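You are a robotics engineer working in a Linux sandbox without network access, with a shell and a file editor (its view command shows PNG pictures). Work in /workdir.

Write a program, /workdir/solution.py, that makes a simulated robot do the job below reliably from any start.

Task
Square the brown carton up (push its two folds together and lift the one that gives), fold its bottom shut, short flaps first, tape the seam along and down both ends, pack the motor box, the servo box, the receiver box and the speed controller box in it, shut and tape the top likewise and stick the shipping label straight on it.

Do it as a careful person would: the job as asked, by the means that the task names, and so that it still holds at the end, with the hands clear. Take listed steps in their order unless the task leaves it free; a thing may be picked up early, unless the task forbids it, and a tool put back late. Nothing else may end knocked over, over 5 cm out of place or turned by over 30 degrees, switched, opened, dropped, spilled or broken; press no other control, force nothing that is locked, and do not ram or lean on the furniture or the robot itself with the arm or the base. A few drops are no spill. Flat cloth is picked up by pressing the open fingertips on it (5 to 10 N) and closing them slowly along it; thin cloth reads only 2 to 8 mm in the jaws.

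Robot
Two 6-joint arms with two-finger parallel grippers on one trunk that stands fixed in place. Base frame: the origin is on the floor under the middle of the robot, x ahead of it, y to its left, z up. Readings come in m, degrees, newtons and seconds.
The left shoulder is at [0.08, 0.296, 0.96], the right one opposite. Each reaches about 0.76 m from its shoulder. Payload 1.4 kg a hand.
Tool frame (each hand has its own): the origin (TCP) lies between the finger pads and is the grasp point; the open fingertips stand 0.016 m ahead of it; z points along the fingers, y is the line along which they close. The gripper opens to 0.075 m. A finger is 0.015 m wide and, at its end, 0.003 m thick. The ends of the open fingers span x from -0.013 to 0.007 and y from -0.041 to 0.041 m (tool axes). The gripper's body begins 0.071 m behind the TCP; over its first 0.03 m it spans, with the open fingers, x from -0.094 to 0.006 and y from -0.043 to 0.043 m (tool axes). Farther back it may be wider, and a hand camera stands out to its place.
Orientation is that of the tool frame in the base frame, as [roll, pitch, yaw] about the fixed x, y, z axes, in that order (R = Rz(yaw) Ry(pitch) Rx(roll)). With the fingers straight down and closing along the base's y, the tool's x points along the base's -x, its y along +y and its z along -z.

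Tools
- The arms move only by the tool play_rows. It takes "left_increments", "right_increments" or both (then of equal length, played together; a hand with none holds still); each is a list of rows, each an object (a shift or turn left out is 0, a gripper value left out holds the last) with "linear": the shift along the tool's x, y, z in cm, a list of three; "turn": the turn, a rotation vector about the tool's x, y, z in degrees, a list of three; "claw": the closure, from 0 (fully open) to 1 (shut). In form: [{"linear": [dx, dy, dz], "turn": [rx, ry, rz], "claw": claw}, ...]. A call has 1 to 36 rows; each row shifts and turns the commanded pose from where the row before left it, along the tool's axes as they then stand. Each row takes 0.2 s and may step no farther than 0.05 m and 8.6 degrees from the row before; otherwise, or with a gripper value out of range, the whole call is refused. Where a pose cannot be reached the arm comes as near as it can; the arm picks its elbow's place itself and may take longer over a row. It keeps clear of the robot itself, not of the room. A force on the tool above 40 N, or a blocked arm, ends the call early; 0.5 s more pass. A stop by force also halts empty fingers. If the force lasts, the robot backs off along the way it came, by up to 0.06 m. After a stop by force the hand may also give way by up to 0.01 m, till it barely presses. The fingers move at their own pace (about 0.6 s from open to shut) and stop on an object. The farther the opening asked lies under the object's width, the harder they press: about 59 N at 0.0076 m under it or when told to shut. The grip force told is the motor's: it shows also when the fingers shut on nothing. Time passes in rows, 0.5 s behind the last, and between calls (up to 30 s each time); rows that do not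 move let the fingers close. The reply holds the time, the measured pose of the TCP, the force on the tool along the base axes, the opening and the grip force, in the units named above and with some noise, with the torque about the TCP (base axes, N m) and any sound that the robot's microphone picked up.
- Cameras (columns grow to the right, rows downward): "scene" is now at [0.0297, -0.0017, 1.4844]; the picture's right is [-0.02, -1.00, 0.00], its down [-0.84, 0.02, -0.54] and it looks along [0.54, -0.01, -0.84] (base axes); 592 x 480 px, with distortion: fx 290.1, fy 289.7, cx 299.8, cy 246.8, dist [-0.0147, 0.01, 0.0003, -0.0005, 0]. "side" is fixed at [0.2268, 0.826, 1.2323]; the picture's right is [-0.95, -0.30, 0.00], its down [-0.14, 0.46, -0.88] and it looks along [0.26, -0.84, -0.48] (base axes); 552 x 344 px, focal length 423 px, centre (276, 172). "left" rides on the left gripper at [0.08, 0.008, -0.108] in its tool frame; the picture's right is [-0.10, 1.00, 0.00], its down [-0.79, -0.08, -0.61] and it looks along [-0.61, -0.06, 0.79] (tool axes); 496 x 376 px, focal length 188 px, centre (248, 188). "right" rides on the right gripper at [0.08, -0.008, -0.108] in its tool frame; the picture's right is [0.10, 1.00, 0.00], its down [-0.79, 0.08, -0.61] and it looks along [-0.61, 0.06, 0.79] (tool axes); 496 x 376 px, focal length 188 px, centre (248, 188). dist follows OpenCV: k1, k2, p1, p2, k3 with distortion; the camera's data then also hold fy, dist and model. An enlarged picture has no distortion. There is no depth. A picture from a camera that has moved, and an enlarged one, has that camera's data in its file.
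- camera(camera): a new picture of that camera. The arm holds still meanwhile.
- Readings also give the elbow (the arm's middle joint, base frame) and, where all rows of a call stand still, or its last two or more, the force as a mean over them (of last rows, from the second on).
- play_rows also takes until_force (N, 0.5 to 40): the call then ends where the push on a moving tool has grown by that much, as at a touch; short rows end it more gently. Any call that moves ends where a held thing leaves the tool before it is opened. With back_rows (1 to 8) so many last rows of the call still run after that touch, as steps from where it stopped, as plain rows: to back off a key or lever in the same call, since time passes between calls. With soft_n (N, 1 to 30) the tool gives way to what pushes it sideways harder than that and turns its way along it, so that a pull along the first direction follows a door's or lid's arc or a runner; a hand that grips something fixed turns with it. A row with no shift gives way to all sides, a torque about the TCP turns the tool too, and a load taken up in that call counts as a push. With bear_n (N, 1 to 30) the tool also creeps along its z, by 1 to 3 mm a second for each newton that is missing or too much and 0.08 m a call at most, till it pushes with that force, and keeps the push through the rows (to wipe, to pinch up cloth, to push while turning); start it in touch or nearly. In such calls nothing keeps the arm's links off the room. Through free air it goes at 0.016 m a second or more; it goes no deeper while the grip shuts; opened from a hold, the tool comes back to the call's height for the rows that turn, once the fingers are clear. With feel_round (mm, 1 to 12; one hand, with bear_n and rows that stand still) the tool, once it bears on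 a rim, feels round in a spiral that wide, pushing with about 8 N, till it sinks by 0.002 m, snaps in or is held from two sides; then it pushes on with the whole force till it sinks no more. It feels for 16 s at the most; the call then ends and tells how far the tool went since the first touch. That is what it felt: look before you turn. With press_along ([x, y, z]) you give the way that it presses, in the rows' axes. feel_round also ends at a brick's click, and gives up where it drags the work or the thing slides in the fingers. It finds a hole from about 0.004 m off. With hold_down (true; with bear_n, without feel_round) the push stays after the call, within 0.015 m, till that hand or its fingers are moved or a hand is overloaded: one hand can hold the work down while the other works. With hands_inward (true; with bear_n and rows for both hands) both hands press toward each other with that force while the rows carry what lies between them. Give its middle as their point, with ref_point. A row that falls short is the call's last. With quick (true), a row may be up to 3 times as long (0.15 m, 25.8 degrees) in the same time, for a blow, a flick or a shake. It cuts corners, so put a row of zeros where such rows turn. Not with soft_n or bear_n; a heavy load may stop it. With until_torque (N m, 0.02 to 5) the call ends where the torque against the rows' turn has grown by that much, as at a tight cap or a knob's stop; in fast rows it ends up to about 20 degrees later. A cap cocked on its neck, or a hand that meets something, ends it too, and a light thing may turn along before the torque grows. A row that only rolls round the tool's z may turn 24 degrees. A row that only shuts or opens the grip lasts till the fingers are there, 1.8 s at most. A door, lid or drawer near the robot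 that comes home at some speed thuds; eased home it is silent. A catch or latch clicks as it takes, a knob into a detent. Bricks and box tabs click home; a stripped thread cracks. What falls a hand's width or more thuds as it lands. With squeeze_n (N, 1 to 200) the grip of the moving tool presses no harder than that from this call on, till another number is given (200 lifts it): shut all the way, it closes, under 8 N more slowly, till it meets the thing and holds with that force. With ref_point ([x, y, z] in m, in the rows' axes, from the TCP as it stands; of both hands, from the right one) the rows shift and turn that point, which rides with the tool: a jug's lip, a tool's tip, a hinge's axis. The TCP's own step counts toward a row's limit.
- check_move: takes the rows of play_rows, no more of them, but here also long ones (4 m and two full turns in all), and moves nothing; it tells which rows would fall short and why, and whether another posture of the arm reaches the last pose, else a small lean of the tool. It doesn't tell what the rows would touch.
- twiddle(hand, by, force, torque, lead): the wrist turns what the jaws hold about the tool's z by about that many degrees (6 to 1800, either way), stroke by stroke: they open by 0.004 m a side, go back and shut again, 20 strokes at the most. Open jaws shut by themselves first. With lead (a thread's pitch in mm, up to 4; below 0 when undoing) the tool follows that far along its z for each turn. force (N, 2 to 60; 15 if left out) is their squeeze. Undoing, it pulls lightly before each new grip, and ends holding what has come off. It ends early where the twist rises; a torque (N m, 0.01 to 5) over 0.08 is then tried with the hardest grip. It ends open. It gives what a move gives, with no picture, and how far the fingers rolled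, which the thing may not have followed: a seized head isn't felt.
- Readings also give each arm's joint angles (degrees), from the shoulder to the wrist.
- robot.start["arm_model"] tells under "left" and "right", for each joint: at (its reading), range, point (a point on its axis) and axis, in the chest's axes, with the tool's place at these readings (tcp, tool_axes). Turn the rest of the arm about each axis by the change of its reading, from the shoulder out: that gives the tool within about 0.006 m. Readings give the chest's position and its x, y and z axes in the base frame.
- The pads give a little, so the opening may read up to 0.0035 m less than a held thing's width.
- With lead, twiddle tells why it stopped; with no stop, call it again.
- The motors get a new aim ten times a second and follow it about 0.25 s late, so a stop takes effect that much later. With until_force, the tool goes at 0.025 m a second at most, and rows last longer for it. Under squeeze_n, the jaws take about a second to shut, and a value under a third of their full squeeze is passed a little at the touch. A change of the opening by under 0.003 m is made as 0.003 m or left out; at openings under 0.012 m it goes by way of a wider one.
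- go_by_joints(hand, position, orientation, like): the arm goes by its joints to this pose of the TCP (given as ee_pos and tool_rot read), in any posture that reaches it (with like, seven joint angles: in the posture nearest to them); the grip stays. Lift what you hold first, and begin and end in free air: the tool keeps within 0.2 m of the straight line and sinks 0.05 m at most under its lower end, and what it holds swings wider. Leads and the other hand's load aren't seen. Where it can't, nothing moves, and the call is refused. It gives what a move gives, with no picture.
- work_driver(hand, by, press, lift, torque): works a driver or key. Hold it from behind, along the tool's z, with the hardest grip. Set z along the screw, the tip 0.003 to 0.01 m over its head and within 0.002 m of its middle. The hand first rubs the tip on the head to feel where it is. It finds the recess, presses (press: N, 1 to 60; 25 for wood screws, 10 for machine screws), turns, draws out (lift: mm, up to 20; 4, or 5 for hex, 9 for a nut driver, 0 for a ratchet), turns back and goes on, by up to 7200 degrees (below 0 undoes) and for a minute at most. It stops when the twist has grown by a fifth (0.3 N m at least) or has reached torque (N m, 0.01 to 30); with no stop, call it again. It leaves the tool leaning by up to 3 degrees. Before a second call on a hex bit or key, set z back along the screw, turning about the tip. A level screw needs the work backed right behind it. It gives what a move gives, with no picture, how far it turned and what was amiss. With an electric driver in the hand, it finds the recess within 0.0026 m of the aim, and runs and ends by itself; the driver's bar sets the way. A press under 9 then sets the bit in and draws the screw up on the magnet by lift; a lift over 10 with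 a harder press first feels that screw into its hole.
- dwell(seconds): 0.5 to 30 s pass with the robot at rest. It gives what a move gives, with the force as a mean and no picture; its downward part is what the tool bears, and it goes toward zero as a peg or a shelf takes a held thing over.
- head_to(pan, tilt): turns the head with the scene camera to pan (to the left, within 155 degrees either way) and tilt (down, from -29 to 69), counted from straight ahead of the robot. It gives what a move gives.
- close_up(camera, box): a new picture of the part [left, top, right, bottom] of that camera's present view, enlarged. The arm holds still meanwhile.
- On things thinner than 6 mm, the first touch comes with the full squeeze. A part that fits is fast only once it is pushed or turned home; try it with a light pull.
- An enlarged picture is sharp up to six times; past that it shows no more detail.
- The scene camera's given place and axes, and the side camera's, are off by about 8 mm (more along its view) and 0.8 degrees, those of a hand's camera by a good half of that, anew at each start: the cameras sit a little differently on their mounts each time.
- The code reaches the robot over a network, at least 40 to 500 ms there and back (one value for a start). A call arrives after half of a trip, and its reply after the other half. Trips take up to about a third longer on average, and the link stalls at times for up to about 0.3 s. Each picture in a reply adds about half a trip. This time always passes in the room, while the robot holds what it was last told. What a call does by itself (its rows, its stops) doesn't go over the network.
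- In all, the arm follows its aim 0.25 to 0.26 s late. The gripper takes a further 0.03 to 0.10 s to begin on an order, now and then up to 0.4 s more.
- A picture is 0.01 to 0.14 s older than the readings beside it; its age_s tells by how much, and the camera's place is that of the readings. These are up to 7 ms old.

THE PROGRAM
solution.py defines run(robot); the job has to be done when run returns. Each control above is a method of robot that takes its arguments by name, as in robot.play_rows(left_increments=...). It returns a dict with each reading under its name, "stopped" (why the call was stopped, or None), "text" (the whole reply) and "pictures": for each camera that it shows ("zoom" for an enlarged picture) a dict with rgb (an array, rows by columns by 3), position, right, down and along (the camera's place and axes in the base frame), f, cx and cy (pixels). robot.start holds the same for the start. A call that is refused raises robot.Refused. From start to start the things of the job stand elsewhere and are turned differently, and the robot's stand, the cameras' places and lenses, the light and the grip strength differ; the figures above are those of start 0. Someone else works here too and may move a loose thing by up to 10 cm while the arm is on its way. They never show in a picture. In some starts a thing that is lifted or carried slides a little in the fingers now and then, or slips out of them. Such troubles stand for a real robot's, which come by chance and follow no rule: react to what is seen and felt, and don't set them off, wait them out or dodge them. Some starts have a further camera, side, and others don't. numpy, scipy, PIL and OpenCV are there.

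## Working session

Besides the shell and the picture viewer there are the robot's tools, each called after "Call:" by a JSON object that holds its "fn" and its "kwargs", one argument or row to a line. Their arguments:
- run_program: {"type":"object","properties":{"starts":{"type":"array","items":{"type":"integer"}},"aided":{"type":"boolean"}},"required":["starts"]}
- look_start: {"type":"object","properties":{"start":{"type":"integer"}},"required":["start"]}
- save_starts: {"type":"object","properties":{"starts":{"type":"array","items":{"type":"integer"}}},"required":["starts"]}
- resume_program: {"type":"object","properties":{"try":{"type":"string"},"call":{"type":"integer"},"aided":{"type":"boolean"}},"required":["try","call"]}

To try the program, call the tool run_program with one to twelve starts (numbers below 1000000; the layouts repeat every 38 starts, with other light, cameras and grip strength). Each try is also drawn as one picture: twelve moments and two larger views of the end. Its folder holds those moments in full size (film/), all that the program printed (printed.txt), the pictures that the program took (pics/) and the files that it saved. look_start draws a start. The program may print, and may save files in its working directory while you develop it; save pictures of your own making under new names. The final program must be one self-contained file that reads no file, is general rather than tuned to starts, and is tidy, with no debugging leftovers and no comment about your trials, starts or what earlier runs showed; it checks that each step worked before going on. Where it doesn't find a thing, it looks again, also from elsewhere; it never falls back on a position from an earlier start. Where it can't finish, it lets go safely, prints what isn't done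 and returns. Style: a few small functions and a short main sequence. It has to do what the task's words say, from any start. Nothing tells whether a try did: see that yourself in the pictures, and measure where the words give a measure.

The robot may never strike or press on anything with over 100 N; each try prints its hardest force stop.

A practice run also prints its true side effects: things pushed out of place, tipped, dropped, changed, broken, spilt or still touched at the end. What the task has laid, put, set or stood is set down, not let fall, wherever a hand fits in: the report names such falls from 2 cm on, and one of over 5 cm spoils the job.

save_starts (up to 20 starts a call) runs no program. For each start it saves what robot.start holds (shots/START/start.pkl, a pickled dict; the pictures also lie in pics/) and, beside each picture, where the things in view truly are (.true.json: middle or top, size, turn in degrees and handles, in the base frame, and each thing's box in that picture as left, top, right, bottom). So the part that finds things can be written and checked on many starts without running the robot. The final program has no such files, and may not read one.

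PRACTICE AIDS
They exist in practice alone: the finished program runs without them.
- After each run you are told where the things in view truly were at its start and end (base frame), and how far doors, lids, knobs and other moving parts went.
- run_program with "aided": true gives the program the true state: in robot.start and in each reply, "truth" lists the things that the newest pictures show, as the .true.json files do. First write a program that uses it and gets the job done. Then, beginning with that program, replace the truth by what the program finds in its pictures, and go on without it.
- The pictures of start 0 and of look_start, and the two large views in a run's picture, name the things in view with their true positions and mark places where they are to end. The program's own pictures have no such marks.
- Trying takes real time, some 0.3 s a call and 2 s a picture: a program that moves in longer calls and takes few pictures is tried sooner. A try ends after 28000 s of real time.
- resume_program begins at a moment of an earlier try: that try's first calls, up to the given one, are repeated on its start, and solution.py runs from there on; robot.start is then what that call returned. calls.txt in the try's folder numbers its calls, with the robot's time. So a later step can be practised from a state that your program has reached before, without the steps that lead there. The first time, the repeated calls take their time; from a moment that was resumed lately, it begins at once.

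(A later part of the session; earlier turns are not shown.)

```bash
cd /workdir; cat src/base.py src/body.py src/rig.py
```

```text
import copy
import functools
import itertools

import numpy as np
import cv2
from scipy.optimize import least_squares, minimize
from scipy.spatial import cKDTree
from scipy.spatial.distance import cdist
from scipy.spatial.transform import Rotation, Slerp

TABLE = 0.72
HANDS = ("left", "right")
OTHER = {"left": "right", "right": "left"}
SIDE = {"left": 1.0, "right": -1.0}
X, Y, Z = np.eye(3)
DOWN = np.diag([-1.0, 1.0, -1.0])
CUBE = np.array([(i, j, k) for i in (-1, 1) for j in (-1, 1) for k in (-1, 1)], float)
# name: half sizes, and the colour's hue, its spread, its least saturation and its least brightness
BOXES = {"motor box": ((0.028, 0.026, 0.019), (221, 22, 0.3, 0.1)),
         "servo box": ((0.0375, 0.0225, 0.015), (358, 13, 0.45, 0.1)),
         "receiver box": ((0.040, 0.024, 0.012), (280, 35, 0.25, 0.1)),
         "speed controller box": ((0.045, 0.025, 0.014), (21, 10, 0.64, 0.46))}
# where each box goes in the carton (across and along), and how far from its middle it is held
SLOTS = {"speed controller box": (-0.031, 0.052, -0.016), "servo box": (0.031, 0.06, -0.017),
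         "receiver box": (-0.031, -0.049, 0.027), "motor box": (0.031, -0.021, 0.011)}
LABEL = np.array([0.057, 0.038, 0.0])
FEEDER_TOP = 0.795
# the height of the upper long flaps' hinges, bottom up (roll 90) and upright (270)
HINGE = {90: 0.897, 270: 0.823}
# the contrast under which an edge counts less, and what an edge costs that the picture does not show
FAINT, UNSEEN = 0.02, 0.06
# the tape gun, in axes at its roller: x from the handle to the roller, y toward the roll
HUB_PLACE = np.array([-0.105, 0.061, 0.0])
GUN_BLOCKS = np.array([((-0.105, 0.061, 0), (0.062, 0.062, 0.03)), ((-0.225, 0.033, 0), (0.062, 0.0105, 0.016)), ((-0.02, 0.02, 0), (0.04, 0.045, 0.03))])
GUN_BALLS = np.array([(0, 0, z, 0.014) for z in (-0.015, 0, 0.015)] + [(-0.04, 0.02, 0, 0.029)] + [(x, 0.033, 0, 0.02) for x in (-0.18, -0.22, -0.25, -0.28)]
                     + [(-0.105 + 0.035 * np.cos(t), 0.061 + 0.035 * np.sin(t), 0, 0.029) for t in np.arange(0, 6.2, 0.785)])
OPEN = 0.075
# the squeeze for the card boxes, which a full one would crush
GENTLE, FULL = 15, 200
TIP = np.array([0.0005, 0.0, 0.0155])
FINGER = np.array([(x, y, z) for xs, thick, z in (((-0.0048, 0.0058), 0.0021, 0.015), ((-0.0267, 0.006), 0.0066, -0.01))
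                   for x in xs for y in (0.0004, 0.0004 + thick)])
STIFFNESS = np.array([350.0, 400, 350, 14, 14, 12])
FLEX = np.array([0, -0.055, -0.008, -0.5, 0, 0])
JOINT_LOW = np.array([-148.0, -88, 22, -88, 2, -118])
JOINT_HIGH = np.array([173.0, 118, 175, 88, 178, 118])
CAMERA_DOUBT = np.array([0.6, 0.6, 0.6, 6, 6, 6])
ARM_DOUBT = np.array([0.7, 0.7, 0.7, 2.5, 2.5, 2.5, 8, 8, 8])
# a usual working posture, and how far the tool then lies from its reading, in millimetres
USUAL, USUAL_SHIFT = np.array([14.0, 43, 92, 45, 90, 14]), np.array([2.0, 0, -1])
# postures: out of the head camera's way, and those in which the fingertips stand out against the table
AWAY = np.array([-85.0, 0, 95, 80, 90, 0])
SHOWN = [(2, 44, 91, 38, 39, 53), (15, 57, 70, 75, 54, 14), (35, 34, 65, 72, 68, 1), (2, 47, 91, 54, 17, 7),
         (14, -13, 145, -6, 33, -61), (4, 6, 139, -16, 31, 41), (-1, 14, 149, -34, 23, 55), (14, 45, 71, 64, 83, 89),
         (79, 44, 83, 16, 168, -41), (75, 65, 62, 9, 157, -47), (59, 58, 109, -67, 143, -106), (71, 21, 139, -8, 163, -81)]


class Trouble(Exception):
    """A step could not be done."""


def sind(degrees):
    return np.sin(np.radians(degrees))


def cosd(degrees):
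    return np.cos(np.radians(degrees))


def vec(*a):
    return np.array(a, float)


def unit(v):
    return np.asarray(v, float) / np.linalg.norm(v)


def rot(axis, degrees):
    return Rotation.from_rotvec(np.multiply.outer(np.radians(degrees), unit(axis))).as_matrix()


def turn_of(R):
    return Rotation.from_matrix(R).as_rotvec(degrees=True)


def heading(v):
    return np.degrees(np.arctan2(v[1], v[0]))


def wrap(a, period=360.0):
    return (a + period / 2) % period - period / 2


def frame(z, x=None, y=None):
    """Tool orientation with the fingers along z and its x (or y) axis as near as possible to the one given."""
    z = unit(z)
    if x is None:
        x = np.cross(y, z)
    x = unit(x - (x @ z) * z)
    return np.column_stack([x, np.cross(z, x), z])


def leaning(toward, tilt, roll):
    """Tool orientation with the fingers down and the wrist tilted toward a compass direction."""
    return rot(rot(Z, toward) @ Y, tilt) @ rot(Z, roll) @ DOWN


def joints_for(hand, p, R):
    """The six joint angles for a tool pose; the arm is stretched out when it is too far."""
    s = SIDE[hand]
    w = p - 0.1663 * R[:, 2] - 0.044 * R[:, 0] - vec(0.06, 0.3 * s, 0.96)
    pan = np.degrees(np.arctan2(w[1], w[0]))
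    local = rot(Z, -pan) @ R
    swing = np.degrees(np.arcsin(np.clip(local[1, 2], -1, 1)))
    pitch = np.arctan2(-local[2, 2], local[0, 2])
    rest = (rot(Y, np.degrees(pitch)) @ rot(Z, swing)).T @ local
    roll = np.degrees(np.arctan2(rest[2, 1], rest[1, 1]))
    r, h = np.hypot(w[0], w[1]) - 0.02 - 0.074 * np.cos(pitch), w[2] + 0.074 * np.sin(pitch)
    upper, fore = 0.264, np.hypot(0.245, 0.06)
    bend = np.arccos(np.clip((r * r + h * h - upper ** 2 - fore ** 2) / (2 * upper * fore), -1, 1))
    shoulder = np.degrees(np.arctan2(r, h) - np.arctan2(fore * np.sin(bend), upper + fore * np.cos(bend)))
    elbow = np.degrees(bend + np.arctan2(0.06, 0.245))
    return vec(-s * pan, shoulder, elbow, np.degrees(pitch) - shoulder - elbow + 90, 90 + s * swing, -s * roll)


def margin(q):
    """Degrees left to the nearest limit of a joint."""
    return min((q - JOINT_LOW).min(), (JOINT_HIGH - q).min())


def leeway(postures):
    """The reach that the arm has left, a degree to a joint's limit counting as 4 mm."""
    return min(0.004 * margin(postures), 0.516 * (cosd(4) - cosd((postures[:, 2].min() - 13.8) / 2)))


def links(hand, q):
    """Origins and axes of the upper arm, the forearm, the wrist link and the tool, for one or many postures."""
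    s, q = SIDE[hand], np.transpose(q)
    plane = rot(Z, -s * q[0])
    upper = plane @ rot(Y, q[1])
    fore = upper @ rot(Y, q[2] - 90)
    link = fore @ rot(Y, q[3])
    R = link @ rot(Z, s * (q[4] - 90)) @ rot(Y, 90) @ rot(Z, -s * q[5])
    elbow = vec(0.06, 0.3 * s, 0.96) + plane @ (0.02 * X) + upper @ (0.264 * Z)
    knuckle = elbow + fore @ vec(0.245, 0, 0.06)
    wrist = knuckle + link @ (0.074 * X)
    return (elbow, upper), (knuckle, fore), (wrist, link), (wrist + R @ vec(0.044, 0, 0.1663), R)


def pose_at(hand, q):
    return links(hand, q)[-1]


LEVEL = np.eye(3)
TABLE_BLOCK = vec(0.6, 0.1, 0.36), LEVEL, vec(0.5, 0.8, 0.36)
FIXED = [(vec(0.04, 0, 0.5), LEVEL, vec(0.123, 0.44, 0.358)), (vec(-0.06, 0, 1.2), LEVEL, vec(0.04, 0.04, 0.4)),
         (vec(0.045, 0.3, 0.9), LEVEL, vec(0.062, 0.062, 0.052)), (vec(0.045, -0.3, 0.9), LEVEL, vec(0.062, 0.062, 0.052)),
         (vec(1.1, 0, 1.0), LEVEL, vec(0.2, 1.0, 0.5))]


def side_bench(front, right):
    """Blocks for the higher bench beyond the table's right edge and for what stands on it."""
    return [(vec(front + back + 0.4, right - aside - 0.4, (top + 0.87) / 2), LEVEL, vec(0.4, 0.4, (top - 0.87) / 2))
            for back, aside, top in ((0.175, 0.012, 0.93), (0.26, 0.02, 1.1), (0.16, 0.17, 1.5))]


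UNKNOWN = [(vec(0.6, 0.1, 0.38), LEVEL, vec(0.45, 0.8, 0.385)), (vec(0.6, 0.5, 0.4), LEVEL, vec(0.28, 0.3, 0.4)),
           (vec(0.8, 0.05, 0.85), LEVEL, vec(0.18, 0.4, 0.13)), *side_bench(0.2, -0.38)]


def arm_balls(hand, q, gap=0.0, load=()):
    """The arm in one or many postures as balls (x, y, z, radius), fingers first, with what it holds last."""
    tool = [(-0.003, y * (gap / 2 + 0.002), 0.010, 0.006) for y in (-1, 1)]
    tool += [(x, y * (gap / 2 + 0.003), z, 0.010) for y in (-1, 1)
             for x, z in ((-0.005, -0.008), (-0.004, -0.03), (-0.024, -0.03), (-0.004, -0.055), (-0.03, -0.055), (-0.052, -0.055))]
    tool += [(x, y, -0.086, 0.017) for x in (-0.011, -0.044, -0.077) for y in (-0.028, 0, 0.028)]
    tool += [(-0.044, 0, z, 0.033) for z in (-0.115, -0.14, -0.166)]
    tool += [(0.02, 0, -0.125, 0.008), (0.05, 0, -0.122, 0.008), (0.088, 0, -0.118, 0.02)]
    wrist = [(0, 0, 0.062, 0.038), (-0.04, 0, 0.045, 0.035), (-0.074, 0, 0, 0.045)]
    fore = [(-t, 0, 0, 0.04) for t in (0.05, 0.1, 0.15, 0.2)]
    upper = [(0, 0, 0, 0.05), (0, 0, -0.08, 0.045)]
    frames = links(hand, np.atleast_2d(q))
    balls = []
    for k, local in ((3, tool), (2, wrist), (1, fore), (0, upper), (3, load)):
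        (p, R), local = frames[k], np.reshape(local, (-1, 4))
        middles = p[:, None] + local[:, :3] @ R.transpose(0, 2, 1)
        balls.append(np.concatenate([middles, np.broadcast_to(local[:, 3:], middles.shape[:2] + (1,))], axis=2))
    return np.concatenate(balls, axis=1)


def clearance(balls, blocks, others=None):
    """For each posture, the least distance from its balls to any block (middle, axes, half sizes) or other ball."""
    least = np.ones(balls.shape[:-1])
    for middle, axes, half in blocks:
        out = np.abs((balls[..., :3] - middle) @ axes) - half
        least = np.minimum(least, np.linalg.norm(np.maximum(out, 0), axis=-1) + np.minimum(out.max(axis=-1), 0))
    if others is not None:
        apart = cdist(balls[..., :3].reshape(-1, 3), others[:, :3]) - others[:, 3]
        least = np.minimum(least, apart.min(axis=1).reshape(least.shape))
    return (least - balls[..., 3]).min(axis=-1)


def stride(a, b, step=2.0):
    return np.linspace(a, b, int(np.abs(b - a).max() / step) + 2)


def find_route(start, goal, room, keep=0.025):
    """Postures from start to goal, joined by straight lines in the joints, along which room(postures) stays clear."""
    ends = np.array([start, goal])
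    tight = np.minimum(room(ends) - 0.002, keep)

    def free(a, b):
        way = stride(a, b)
        need = np.min([t + 0.0008 * np.abs(way - end).max(axis=1) for t, end in zip(tight, ends)], axis=0)
        return (room(way) >= np.minimum(need, keep)).all()
    if free(start, goal):
        return [start, goal]
    dice = np.random.default_rng(0)
    trees = [[start]], [[goal]]
    for turn in range(1500):
        grown, other = trees[turn % 2], trees[1 - turn % 2]
        aim = np.clip(start + (goal - start) * dice.uniform() + dice.normal(0, 15 + turn / 25, 6), JOINT_LOW + 8, JOINT_HIGH - 8)
        way = min(grown, key=lambda w: np.linalg.norm(w[-1] - aim))
        aim = way[-1] + (aim - way[-1]) * min(1, 30 / np.linalg.norm(aim - way[-1]))
        if not free(way[-1], aim):
            continue
        grown.append(way + [aim])
        back = min(other, key=lambda w: np.linalg.norm(w[-1] - aim))
        if free(aim, back[-1]):
            way = (way + [aim] + back[::-1])[::1 - 2 * (turn % 2)]
            short, k = [start], 0
            while k < len(way) - 1:
                k = next(j for j in range(len(way) - 1, k, -1) if j == k + 1 or free(way[k], way[j]))
                short.append(way[k])
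            return short
    raise Trouble("no free way for the arm")


def between(a, b, t):
    return a[0] + (b[0] - a[0]) * t, a[1] @ Rotation.from_rotvec(t * turn_of(a[1].T @ b[1]), degrees=True).as_matrix()


def jacobian(hand, q, point):
    """How a point of the tool (in tool axes) shifts for each joint's turn, in metres a radian."""
    def place(q):
        p, R = pose_at(hand, q)
        return p + R @ point
    return np.column_stack([place(q + 0.01 * d) - place(q) for d in np.eye(6)]) / np.radians(0.01)


def nudged(hand, pose, by):
    """A pose after the joints have turned by so many degrees."""
    q = joints_for(hand, *pose)
    p, R = pose_at(hand, q + by)
    return pose[0] + p - pose_at(hand, q)[0], R


def loaded(hand, pose, force, point=TIP):
    """The aim that leaves the soft arm at this pose while it pushes with this force."""
    if not np.any(force):
        return pose
    return nudged(hand, pose, np.degrees(jacobian(hand, joints_for(hand, *pose), point).T @ force / STIFFNESS))


def at(place, R, point=TIP):
    """The tool pose that brings a point of the tool to a place."""
    return place - R @ point, R


def up(pose, by):
    return pose[0] + by * Z, pose[1]


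def sag(hand, q):
    """How far the links give under their own weight, as degrees in each joint."""
    (elbow, _), (knuckle, _), (wrist, _), (p, R) = links(hand, q + np.vstack([np.zeros(6), 0.01 * np.eye(6)]))
    energy = (5.9 * (p + R @ vec(-0.035, 0, -0.1)) + 4.4 * wrist + 9.8 * knuckle + 11.8 * elbow)[:, 2]
    return FLEX * (energy[1:] - energy[0]) / np.radians(0.01)


def true_pose(hand, q, error):
    """Where the tool is for a posture (with its sag), given the joints' zero errors and the arm's shift in millimetres."""
    p, R = pose_at(hand, q + error[:6])
    return p + error[6:] / 1000, R


def remounted(pic, error, read=(np.zeros(3), LEVEL), true=(np.zeros(3), LEVEL)):
    """A picture whose camera is corrected for the error of its mount (degrees, millimetres) and of the hand that bears it."""
    turn = true[1] @ Rotation.from_rotvec(error[:3], degrees=True).as_matrix() @ read[1].T
    position = true[0] + true[1] @ (read[1].T @ (vec(*pic["position"]) - read[0]) + error[3:] / 1000)
    return dict(pic, position=position, **{key: turn @ pic[key] for key in ("right", "down", "along")})


class Rig:
    """The robot, with its poses and pictures corrected by the calibration, and what it knows of the things round it."""

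    def __init__(self, robot):
        self.robot, self.reply, self.view = robot, robot.start, None
        self.error = {hand: np.zeros(9) for hand in HANDS}
        self.mount = {camera: np.zeros(6) for camera in HANDS + ("scene",)}
        self.sent = {hand: self.read(hand) for hand in HANDS}
        self.seen, self.things, self.load = {}, {"table": [TABLE_BLOCK]}, {hand: () for hand in HANDS}
        self.edges = self.carton = self.roll = self.station = self.seam = self.home = self.rest = None
        self.taken, self.heard, self.ready = {}, "", False
        self.weight = {hand: (0.0, TIP) for hand in HANDS}

    def read(self, hand):
        return vec(*self.reply[hand + "_ee_pos"]), Rotation.from_euler("xyz", self.reply[hand + "_tool_rot"], degrees=True).as_matrix()

    def posture(self, hand, pose):
        q = joints_for(hand, *pose)
        return q + sag(hand, q)

    def joints(self, hand, pose):
        """The joint readings (and the sag) that go with a true pose."""
        return joints_for(hand, pose[0] - self.error[hand][6:] / 1000, pose[1]) - self.error[hand][:6]

    def pose(self, hand):
        return true_pose(hand, self.posture(hand, self.read(hand)), self.error[hand])

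    def aim(self, hand):
        pose = true_pose(hand, self.posture(hand, self.sent[hand]), self.error[hand])
        return loaded(hand, pose, -self.weight[hand][0] * Z, self.weight[hand][1])

    def order(self, hand, pose):
        q = self.joints(hand, loaded(hand, pose, self.weight[hand][0] * Z, self.weight[hand][1]))
        if margin(q) < -5:
            raise Trouble("the %s hand cannot reach %s" % (hand, pose[0].round(2)))
        return pose_at(hand, q - sag(hand, q))

    def tip(self, hand):
        p, R = self.pose(hand)
        return p + R @ TIP

    def force(self, hand):
        return vec(*self.reply[hand + "_contact_force"])

    def gap(self, hand):
        return self.reply[hand + "_finger_gap"]

    def move(self, ways, step=0.035, turn=7.0, claw=None, **options):
        """Leads one or both hands through way points, in step with each other. Tells whether it ran to the end."""
        count = max(len(way) for way in ways.values())
        ways = {hand: [self.sent[hand]] + [self.order(hand, way[min(k, len(way) - 1)]) for k in range(count)] for hand, way in ways.items()}
        poses = {hand: [] for hand in ways}
        for k in range(count):
            rows = int(np.ceil(max([1.0] + [max(np.linalg.norm(w[k + 1][0] - w[k][0]) / step,
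                                                np.linalg.norm(turn_of(w[k][1].T @ w[k + 1][1])) / turn) for w in ways.values()])))
            for hand, w in ways.items():
                poses[hand] += [between(w[k], w[k + 1], (i + 1) / rows) for i in range(rows)]
        for first in range(0, len(poses[hand]), 36):
            call, before = {}, dict(self.sent)
            for hand in ways:
                call[hand + "_increments"] = rows = []
                for p, R in poses[hand][first:first + 36]:
                    p0, R0 = self.sent[hand]
                    rows.append({"linear": (100 * R0.T @ (p - p0)).tolist(), "turn": turn_of(R0.T @ R).tolist()})
                    if claw is not None:
                        rows[-1]["claw"] = float(claw)
                    self.sent[hand] = p, R
            try:
                self.reply = self.robot.play_rows(**call, **options)
            except self.robot.Refused as refusal:
                self.sent = before
                raise Trouble("a move was refused (%s)" % refusal)
            self.heard += "".join(self.reply["text"].partition("heard:")[2].splitlines()[:1])
            if self.reply["stopped"] or "out of reach" in self.reply["text"]:
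                self.sent.update({hand: self.read(hand) for hand in (HANDS if self.reply["stopped"] else ways)})
                return False
        return True

    def settle(self, goals):
        """Makes up for what the joints' friction has left of the way to a pose in free air."""
        return self.move({hand: [nudged(hand, self.aim(hand), self.joints(hand, goal) - self.joints(hand, self.pose(hand)))] for hand, goal in goals.items()})

    def grip(self, hand, opening, **options):
        return self.move({hand: [self.aim(hand)]}, claw=1 - opening / OPEN, **options)

    def balls(self, hand, q=None, gap=None):
        q = self.joints(hand, self.pose(hand)) if q is None else q
        balls = arm_balls(hand, q + self.error[hand][:6], self.gap(hand) if gap is None else gap, self.load[hand])
        return balls + np.r_[self.error[hand][6:] / 1000, 0]

    def room(self, hand, gap=None, but=()):
        """A function that tells how much room the arm has in given postures, with all else as it stands now."""
        other = self.balls(OTHER[hand])[0] + (0, 0, 0, 0.012)
        blocks = FIXED + [block for name, parts in self.things.items() if name not in but for block in parts]
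        return lambda q: clearance(self.balls(hand, q, gap), blocks, None if OTHER[hand] in but else other)

    def ease(self, hand, poses, gap=None, but=()):
        """The least room or reach that the arm has left in these poses."""
        postures = np.array([self.joints(hand, pose) for pose in poses])
        spare = leeway(postures)
        return spare if spare < 0 else min(spare, self.room(hand, gap, but)(postures).min())

    def route(self, hand, goal, gap=None):
        self.order(hand, goal)
        way = find_route(self.joints(hand, self.aim(hand)), self.joints(hand, goal), self.room(hand, max(self.gap(hand), gap or 0)))
        return [true_pose(hand, q, self.error[hand]) for a, b in zip(way, way[1:]) for q in stride(a, b, 6.0)[1:]]

    def travel(self, hand, goal, then=(), opening=None):
        """Takes a hand through free air to a pose, and straight on through further ones."""
        claw = None if opening is None else 1 - opening / OPEN
        way = self.route(hand, goal, opening) + list(then)
        if not self.move({hand: way}, step=0.045, turn=8.0, claw=claw):
            raise Trouble("the %s arm was stopped on its way" % hand)
        if np.linalg.norm(self.pose(hand)[0] - way[-1][0]) > 0.007 and not self.weight[hand][0]:
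            self.sent[hand] = self.order(hand, self.pose(hand))
            self.move({hand: way[-1:]})

    def picture(self, camera, place=None, half=None):
        """A new picture, enlarged round a place if one is given, with a mask of what the arms leave to be seen."""
        if place is None:
            pic = self.robot.camera(camera=camera)["pictures"][camera]
        else:
            box = frame_round(self.view if camera == "scene" else self.picture(camera), place, half)
            pic = self.robot.close_up(camera=camera, box=box.tolist())["pictures"]["zoom"]
        pic = remounted(pic, self.mount[camera], *([] if camera == "scene" else [self.read(camera), self.pose(camera)]))
        pic["shown"] = np.ones(pic["rgb"].shape[:2], np.uint8)
        for ball in np.concatenate([self.balls(hand)[0] for hand in HANDS]):
            if pixel_size(pic, ball[:3]) * pic["f"] > 0.04 + ball[3]:
                cv2.circle(pic["shown"], np.int32(project(pic, ball[:3])[0]).tolist(), int((ball[3] + 0.003) / pixel_size(pic, ball[:3])), 0, -1)
        return pic
```

```bash
cd /workdir; cat src/carton.py src/look.py src/steps.py
```

```text
def carton_axes(yaw, roll):
    """Columns: along the seam, toward the bottom end, and across. Roll 0 lies with the bottom end to the seam's left."""
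    return rot(Z, yaw) @ rot(X, roll)


def carton_panels(x, roll):
    """The four walls, the four bottom flaps and the four top flaps, long ones first, for place, yaw, shear and flap angles."""
    s, u, w = carton_axes(x[2], roll).T
    d = sind(x[3]) * w - cosd(x[3]) * s
    middle = vec(x[0], x[1], TABLE + {90: 0.1265, 270: 0.0525}.get(roll, 0.0035 + 0.075 * sind(x[3])))
    sides = [(k * 0.075 * d, s, 0.105, k * w, 0.0505) for k in (-1, 1)] + [(k * 0.105 * s, d, 0.075, k * np.cross(u, d), 0.047) for k in (-1, 1)]
    walls = [(middle + m + 0.00175 * out, half * t, high * u) for m, t, half, out, high in sides]
    flaps = []
    for (end, (m, t, half, out, high)), angle in zip(itertools.product((1, -1), sides), x[4:]):
        leaf = 0.0378 * (end * u * cosd(angle) - out * sind(angle))
        flaps.append((middle + m + 0.00175 * out + end * high * u + leaf, (half - 0.003) * t, leaf))
    return np.array(walls + flaps)


def spot_shear(pic, x):
    """The shear of the lying carton whose upper wall is at x, from the dark, dashed cut edges of its near short flaps."""
    grey = np.log(cv2.GaussianBlur(np.float32(pic["rgb"].mean(axis=2)), (0, 0), 0.6) + 15)
    s, drop = rot(Z, x[2]) @ X, sind(x[3]) * Z
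    rim = vec(*x[:2], TABLE + 0.0035) + 0.15 * drop - 0.1226 * np.cross(s, Z)
    aside = np.array([end + play + step for step in (-0.004, 0, 0.004) for end in (-0.1068, 0.1068) for play in (-0.002, 0, 0.002)])

    def score(shear):
        points = rim + np.outer(np.linspace(0.04, 0.145, 106), cosd(shear) * s - drop) + aside[:, None, None] * s
        left, on, right = np.split(cv2.remap(grey, np.float32(project(pic, points) - 0.5), None, cv2.INTER_LINEAR), 3)
        return np.abs(on[:, 4:] - on[:, :-4]).mean() + ((left + right) / 2 - on).mean()
    return max(np.arange(36.0, 116), key=score)


def panel_block(panel):
    middle, u, v = panel
    return middle, np.column_stack([unit(u), unit(v), unit(np.cross(u, v))]), vec(np.linalg.norm(u), np.linalg.norm(v), 0.002)


def note(rig, name, found):
    """Remembers where a thing is, and the blocks that the arms must keep out of."""
    rig.seen[name] = found
    if name == "tape gun":
        rig.things[name] = [(found[0] + found[1] @ middle, found[1], half) for middle, half in GUN_BLOCKS]
    elif name == "label":
        rig.things["feeder"] = [(found[0] + found[1] @ vec(0.015, 0, -0.037), found[1], vec(0.073, 0.06, 0.039))]
    else:
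        rig.things[name] = [found]
    return found


def park(rig, hands=HANDS):
    for hand in hands:
        if np.abs(joints_for(hand, *rig.pose(hand)) - AWAY).max() > 8:
            rig.travel(hand, pose_at(hand, AWAY))


def table_views(rig):
    park(rig)
    return [rig.picture("scene", vec(x, y, TABLE), 0.36) for x, y in ((0.43, -0.22), (0.47, 0.1), (0.47, 0.45))]


def other_views(rig):
    """Pictures of the whole table, from the head and then from each hand."""
    yield from table_views(rig)
    for x, y in itertools.product((0.3, 0.68), (-0.3, -0.05, 0.2, 0.5)):
        yield rig.picture("scene", vec(x, y, TABLE), 0.26)
    for hand, y in itertools.product(HANDS, (0.35, 0.1)):
        rig.travel(hand, (vec(0.3, y * SIDE[hand], 1.02), rot(Y, -20) @ DOWN))
        pic = rig.picture(hand)
        park(rig)
        yield pic


def find(rig, name, pictures=None):
    """Looks for the gun, the label or a box: in the pictures given or where it was last, and then elsewhere."""
    spot = {"tape gun": spot_gun, "label": spot_label}.get(name, lambda pic: spot_box(pic, name))
    if pictures is None:
        pictures = [rig.picture("scene", rig.things.get(name, [rig.seen[name]])[0][0], 0.24 if name == "tape gun" else 0.16)]
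    for pic in itertools.chain(pictures, other_views(rig)):
        found = spot(pic)
        if found is not None:
            return note(rig, name, found)
    raise Trouble("the %s is not to be seen" % name)


def note_carton(rig, x, roll):
    rig.carton, rig.roll = x, roll
    rig.things["carton"] = [panel_block(panel) for panel in carton_panels(x, roll)]


def carton_edges(rig, reach):
    place = vec(*rig.carton[:2], TABLE + 0.05)
    return Edges(rig.picture("scene", place, 0.26 + reach / 2), place)


def fit_carton(rig, edges, reach, turn, free=(), rolls=None):
    """How well the carton's edges are borne out, with its values and roll, for the best fit near those expected."""
    def moved(x, way):
        # a lying carton is fitted by its upper wall, which is best seen, so that this stays in place as the shear is tried
        return np.r_[x[:2] + way * (roll == 0) * 0.075 * cosd(x[3]) * vec(cosd(x[2]), sind(x[2])), x[2:]]

    def shape(x):
        return carton_panels(moved(x, 1), roll)
    starts, fits = [rig.carton.copy() for _ in range(4 if free else 1)], []
    for (index, values), k in itertools.product(free, (1, 2, 3)):
        starts[k][index] = values[(len(values) - 1) * (k - 1) * 2 // 5]
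    for roll in rolls or [rig.roll]:
        x, score, share = edges.fit(shape, [moved(x, -1) for x in starts], reach, turn, free)
        if free and roll == 0 and x[3] > 40:
            x = edges.fit(shape, [np.r_[x[:3], spot_shear(edges.pic, x), x[4:]]], 0.01, 2)[0]
        fits.append((score, share, moved(x, 1), roll))
    return max(fits, key=lambda f: f[0])[1:]


def find_carton(rig, free=(), rolls=None):
    """Looks at the carton with the arms out of the way. free: index and trial values of its shear or flaps."""
    park(rig)
    if rig.carton[3] > 60 and all(index != 3 for index, _ in free):
        free = [(3, np.arange(86, 95, 2) if rig.carton[4:6].min() > 85 else np.arange(56, 111, 2)), *free]
    fits = []
    for reach, turn, enough in ((0.04, 15, 0.09), (0.15, 50, 0.065), (0.25, 90, 0.05)):
        fits.append(fit_carton(rig, carton_edges(rig, reach), reach, turn, free, rolls))
        share, x, roll = max(fits, key=lambda f: f[0])
        if share > enough and (reach > 0.04 or np.linalg.norm(x[:2] - rig.carton[:2]) < 0.03):
            note_carton(rig, x, roll)
            return x
    raise Trouble("the carton does not stand as it should")


def follow_carton(rig, reach):
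    """Looks at the carton past the arms, and tells how far it has shifted."""
    before, edges = rig.carton, carton_edges(rig, reach)
    near, far = fit_carton(rig, edges, 0.01, 4), fit_carton(rig, edges, reach, 10)
    share, x, roll = far if far[0] > max(1.5 * near[0], 0.03) else near
    if share > 0.025:
        note_carton(rig, x, roll)
    return np.linalg.norm(rig.carton[:2] - before[:2])


def survey(rig):
    pictures = table_views(rig)
    table = next(filter(None, (spot_table(rig.picture("scene", vec(0.5, 0.1, TABLE), half)) for half in (0.8, 0.7, 0.9))), None)
    if table is None:
        raise Trouble("the table and its instruction card are not to be seen")
    rig.edges, card = table
    for name in ("tape gun", "label", *BOXES):
        find(rig, name, pictures)
    middle = vec(0.47, 0.1, TABLE)
    note_carton(rig, Edges(pictures[1], middle).fit(lambda x: carton_panels(x, 0), [np.r_[middle[:2], 90, 2, np.zeros(8)]], 0.17, 180)[0], 0)
    rig.things["card"], rig.things["bench"] = [card], side_bench(*rig.edges[:2])
    rig.things.pop("unknown", None)


def fingertip_misfit(pic, pose, gap, pixels):
    """In millimetres."""
    tips = pose[0] + ((FINGER[:4].mean(axis=0) + gap / 2 * Y) * [(1, -1, 1), (1, 1, 1)]) @ pose[1].T
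    return ((project(pic, tips) - pixels) * 1000 * pixel_size(pic, pose[0])).ravel()


def show_fingers(rig, hand):
    """Shows the open fingers to the head camera in many postures, and sets the hand's own camera by them."""
    sightings = []
    for posture in SHOWN:
        rig.travel(hand, pose_at(hand, vec(*posture)), opening=OPEN)
        pose, gap = rig.pose(hand), rig.gap(hand)
        pic = rig.picture("scene", pose[0], 0.11)
        pixels = spot_fingertips(pic, pose, gap, 36)
        if pixels is not None:
            sightings.append((hand, rig.posture(hand, rig.read(hand)), pic, gap, pixels))
        if not rig.mount[hand].any():
            own = rig.picture(hand, pose[0] + pose[1] @ TIP, 0.065)
            pixels = spot_fingertips(own, pose, gap, 14)
            if pixels is not None:
                rig.mount[hand] = least_squares(lambda e: np.r_[fingertip_misfit(remounted(own, e, pose, pose), pose, gap, pixels) / 0.3,
                                                                e / CAMERA_DOUBT * 2], np.zeros(6)).x
    park(rig, [hand])
    if len(sightings) < 7:
        raise Trouble("the %s fingers are not to be seen" % hand)
    return sightings


def adjust(rig, sightings, touches):
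    """Fits the head camera's place and the arms' errors to the fingertips seen and the table felt."""
    def misfit(x):
        error = dict(zip(HANDS, x[6:].reshape(2, 9)))
        seen = [fingertip_misfit(remounted(pic, x[:6]), true_pose(hand, q, error[hand]), *rest) for hand, q, pic, *rest in sightings]
        felt = [1000 * (lowest(true_pose(hand, q, error[hand])) - height) for hand, q, height in touches]
        usual = [1000 * (true_pose(hand, q + sag(hand, q), error[hand])[0] - pose_at(hand, q)[0]) - USUAL_SHIFT for hand in HANDS for q in [USUAL]]
        return np.r_[np.ravel(seen) / 0.6, np.ravel(felt) / 0.6, np.ravel(usual) / 2.5, x / np.r_[CAMERA_DOUBT, ARM_DOUBT, ARM_DOUBT]]
    x = least_squares(misfit, np.zeros(24), method="lm").x
    x = least_squares(misfit, x, loss="soft_l1", f_scale=2, max_nfev=8).x
    rig.mount["scene"], rig.error = x[:6], dict(zip(HANDS, x[6:].reshape(2, 9)))


def lowest(pose):
    """The height of the lowest corner of the shut fingertips."""
    return pose[0][2] + (np.vstack([FINGER[:4], FINGER[:4] * (1, -1, 1)]) @ pose[1][2]).min()


def table_spots(rig, wish, edge=0.04):
    """Places on the table, the nearest to a wish first."""
    front, right, left = rig.edges
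    spots = np.array(list(itertools.product(np.arange(front + edge, 0.66, 0.015), np.arange(right + edge, left - edge, 0.015), [TABLE])))
    return spots[np.argsort(np.linalg.norm(spots[:, :2] - wish[:2], axis=1))]


def feel_down(rig, hand, pose, first):
    """Lowers the hand in small steps from so far over a pose till it bears on something. Tells how far the arm has given."""
    rig.move({hand: [up(pose, first)]})
    idle = rig.force(hand)[2]
    for height in np.arange(first - 0.0025, -0.026, -0.0025):
        if rig.reply["stopped"]:
            break
        rig.move({hand: [up(pose, height)]})
        if rig.force(hand)[2] > idle + 8:
            return 0.0012 * (rig.force(hand)[2] - idle) * np.sum((pose[0][:2] - (0.06, 0.3 * SIDE[hand])) ** 2)
    raise Trouble("the table is not to be felt")


def touch_table(rig, hand, wish):
    """Sets the shut fingertips lightly on a free spot of the table. Tells the posture and the height that it stands for."""
    for spot in table_spots(rig, wish):
        pose = at(spot, rot(Z, heading(spot - vec(0.06, 0.3 * SIDE[hand], 0))) @ rot(Y, -120 * max(wish[0] - 0.4, 0)) @ DOWN)
        if rig.ease(hand, [pose, up(pose, 0.05)], 0, ["table"]) > 0.03:
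            rig.travel(hand, up(pose, 0.05), opening=0)
            give = feel_down(rig, hand, pose, 0.018)
            touch = hand, rig.posture(hand, rig.read(hand)), TABLE - give
            rig.move({hand: [up(pose, 0.05)]})
            return [touch]
    return []


def calibrate(rig):
    rig.reply = rig.robot.head_to(pan=10, tilt=55)
    rig.things["unknown"] = UNKNOWN
    park(rig)
    rig.view = rig.picture("scene")
    sightings = [sighting for hand in HANDS for sighting in show_fingers(rig, hand)]
    adjust(rig, sightings, [])
    survey(rig)
    touches = []
    for hand in HANDS:
        touches += touch_table(rig, hand, vec(0.3, 0.33 * SIDE[hand])) + touch_table(rig, hand, vec(0.58, 0.15 * SIDE[hand]))
        park(rig, [hand])
    adjust(rig, sightings, touches)
    survey(rig)
    rig.ready = True


def get_ready(rig):
    persist(rig, lambda: rig.ready, lambda: calibrate(rig), "the things on the table are not to be found", 2)


def wind_up(rig):
    """Lets go of everything, puts the tape gun back and takes the hands away, as far as that can be done."""
    for step in (let_go, return_gun, park):
        try:
            step(rig)
        except Trouble as trouble:
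            print("Not tidied up, since %s." % trouble)


JOB = {"find the things and make room": (get_ready, clear_table),
       "square the carton up": (lay_straight, square_up, stand_up),
       "shut and tape the bottom": (fold_short_flaps, ready_gun, fold_long_flaps, tape_seam),
       "pack the four boxes": (turn_upright, spread_short_flaps, spread_long_flaps, pack),
       "shut and tape the top": (fold_short_flaps, fold_long_flaps, tape_seam, return_gun),
       "stick the label on": (label_carton,)}


def run(robot):
    rig, left = Rig(robot), list(JOB)
    try:
        for steps in JOB.values():
            for step in steps:
                step(rig)
            left.pop(0)
        print("The carton is packed, taped and labelled.")
    except Exception as trouble:
        print("Stopped, since %s. Not done: %s." % (trouble, "; ".join(left)))
        wind_up(rig)
```

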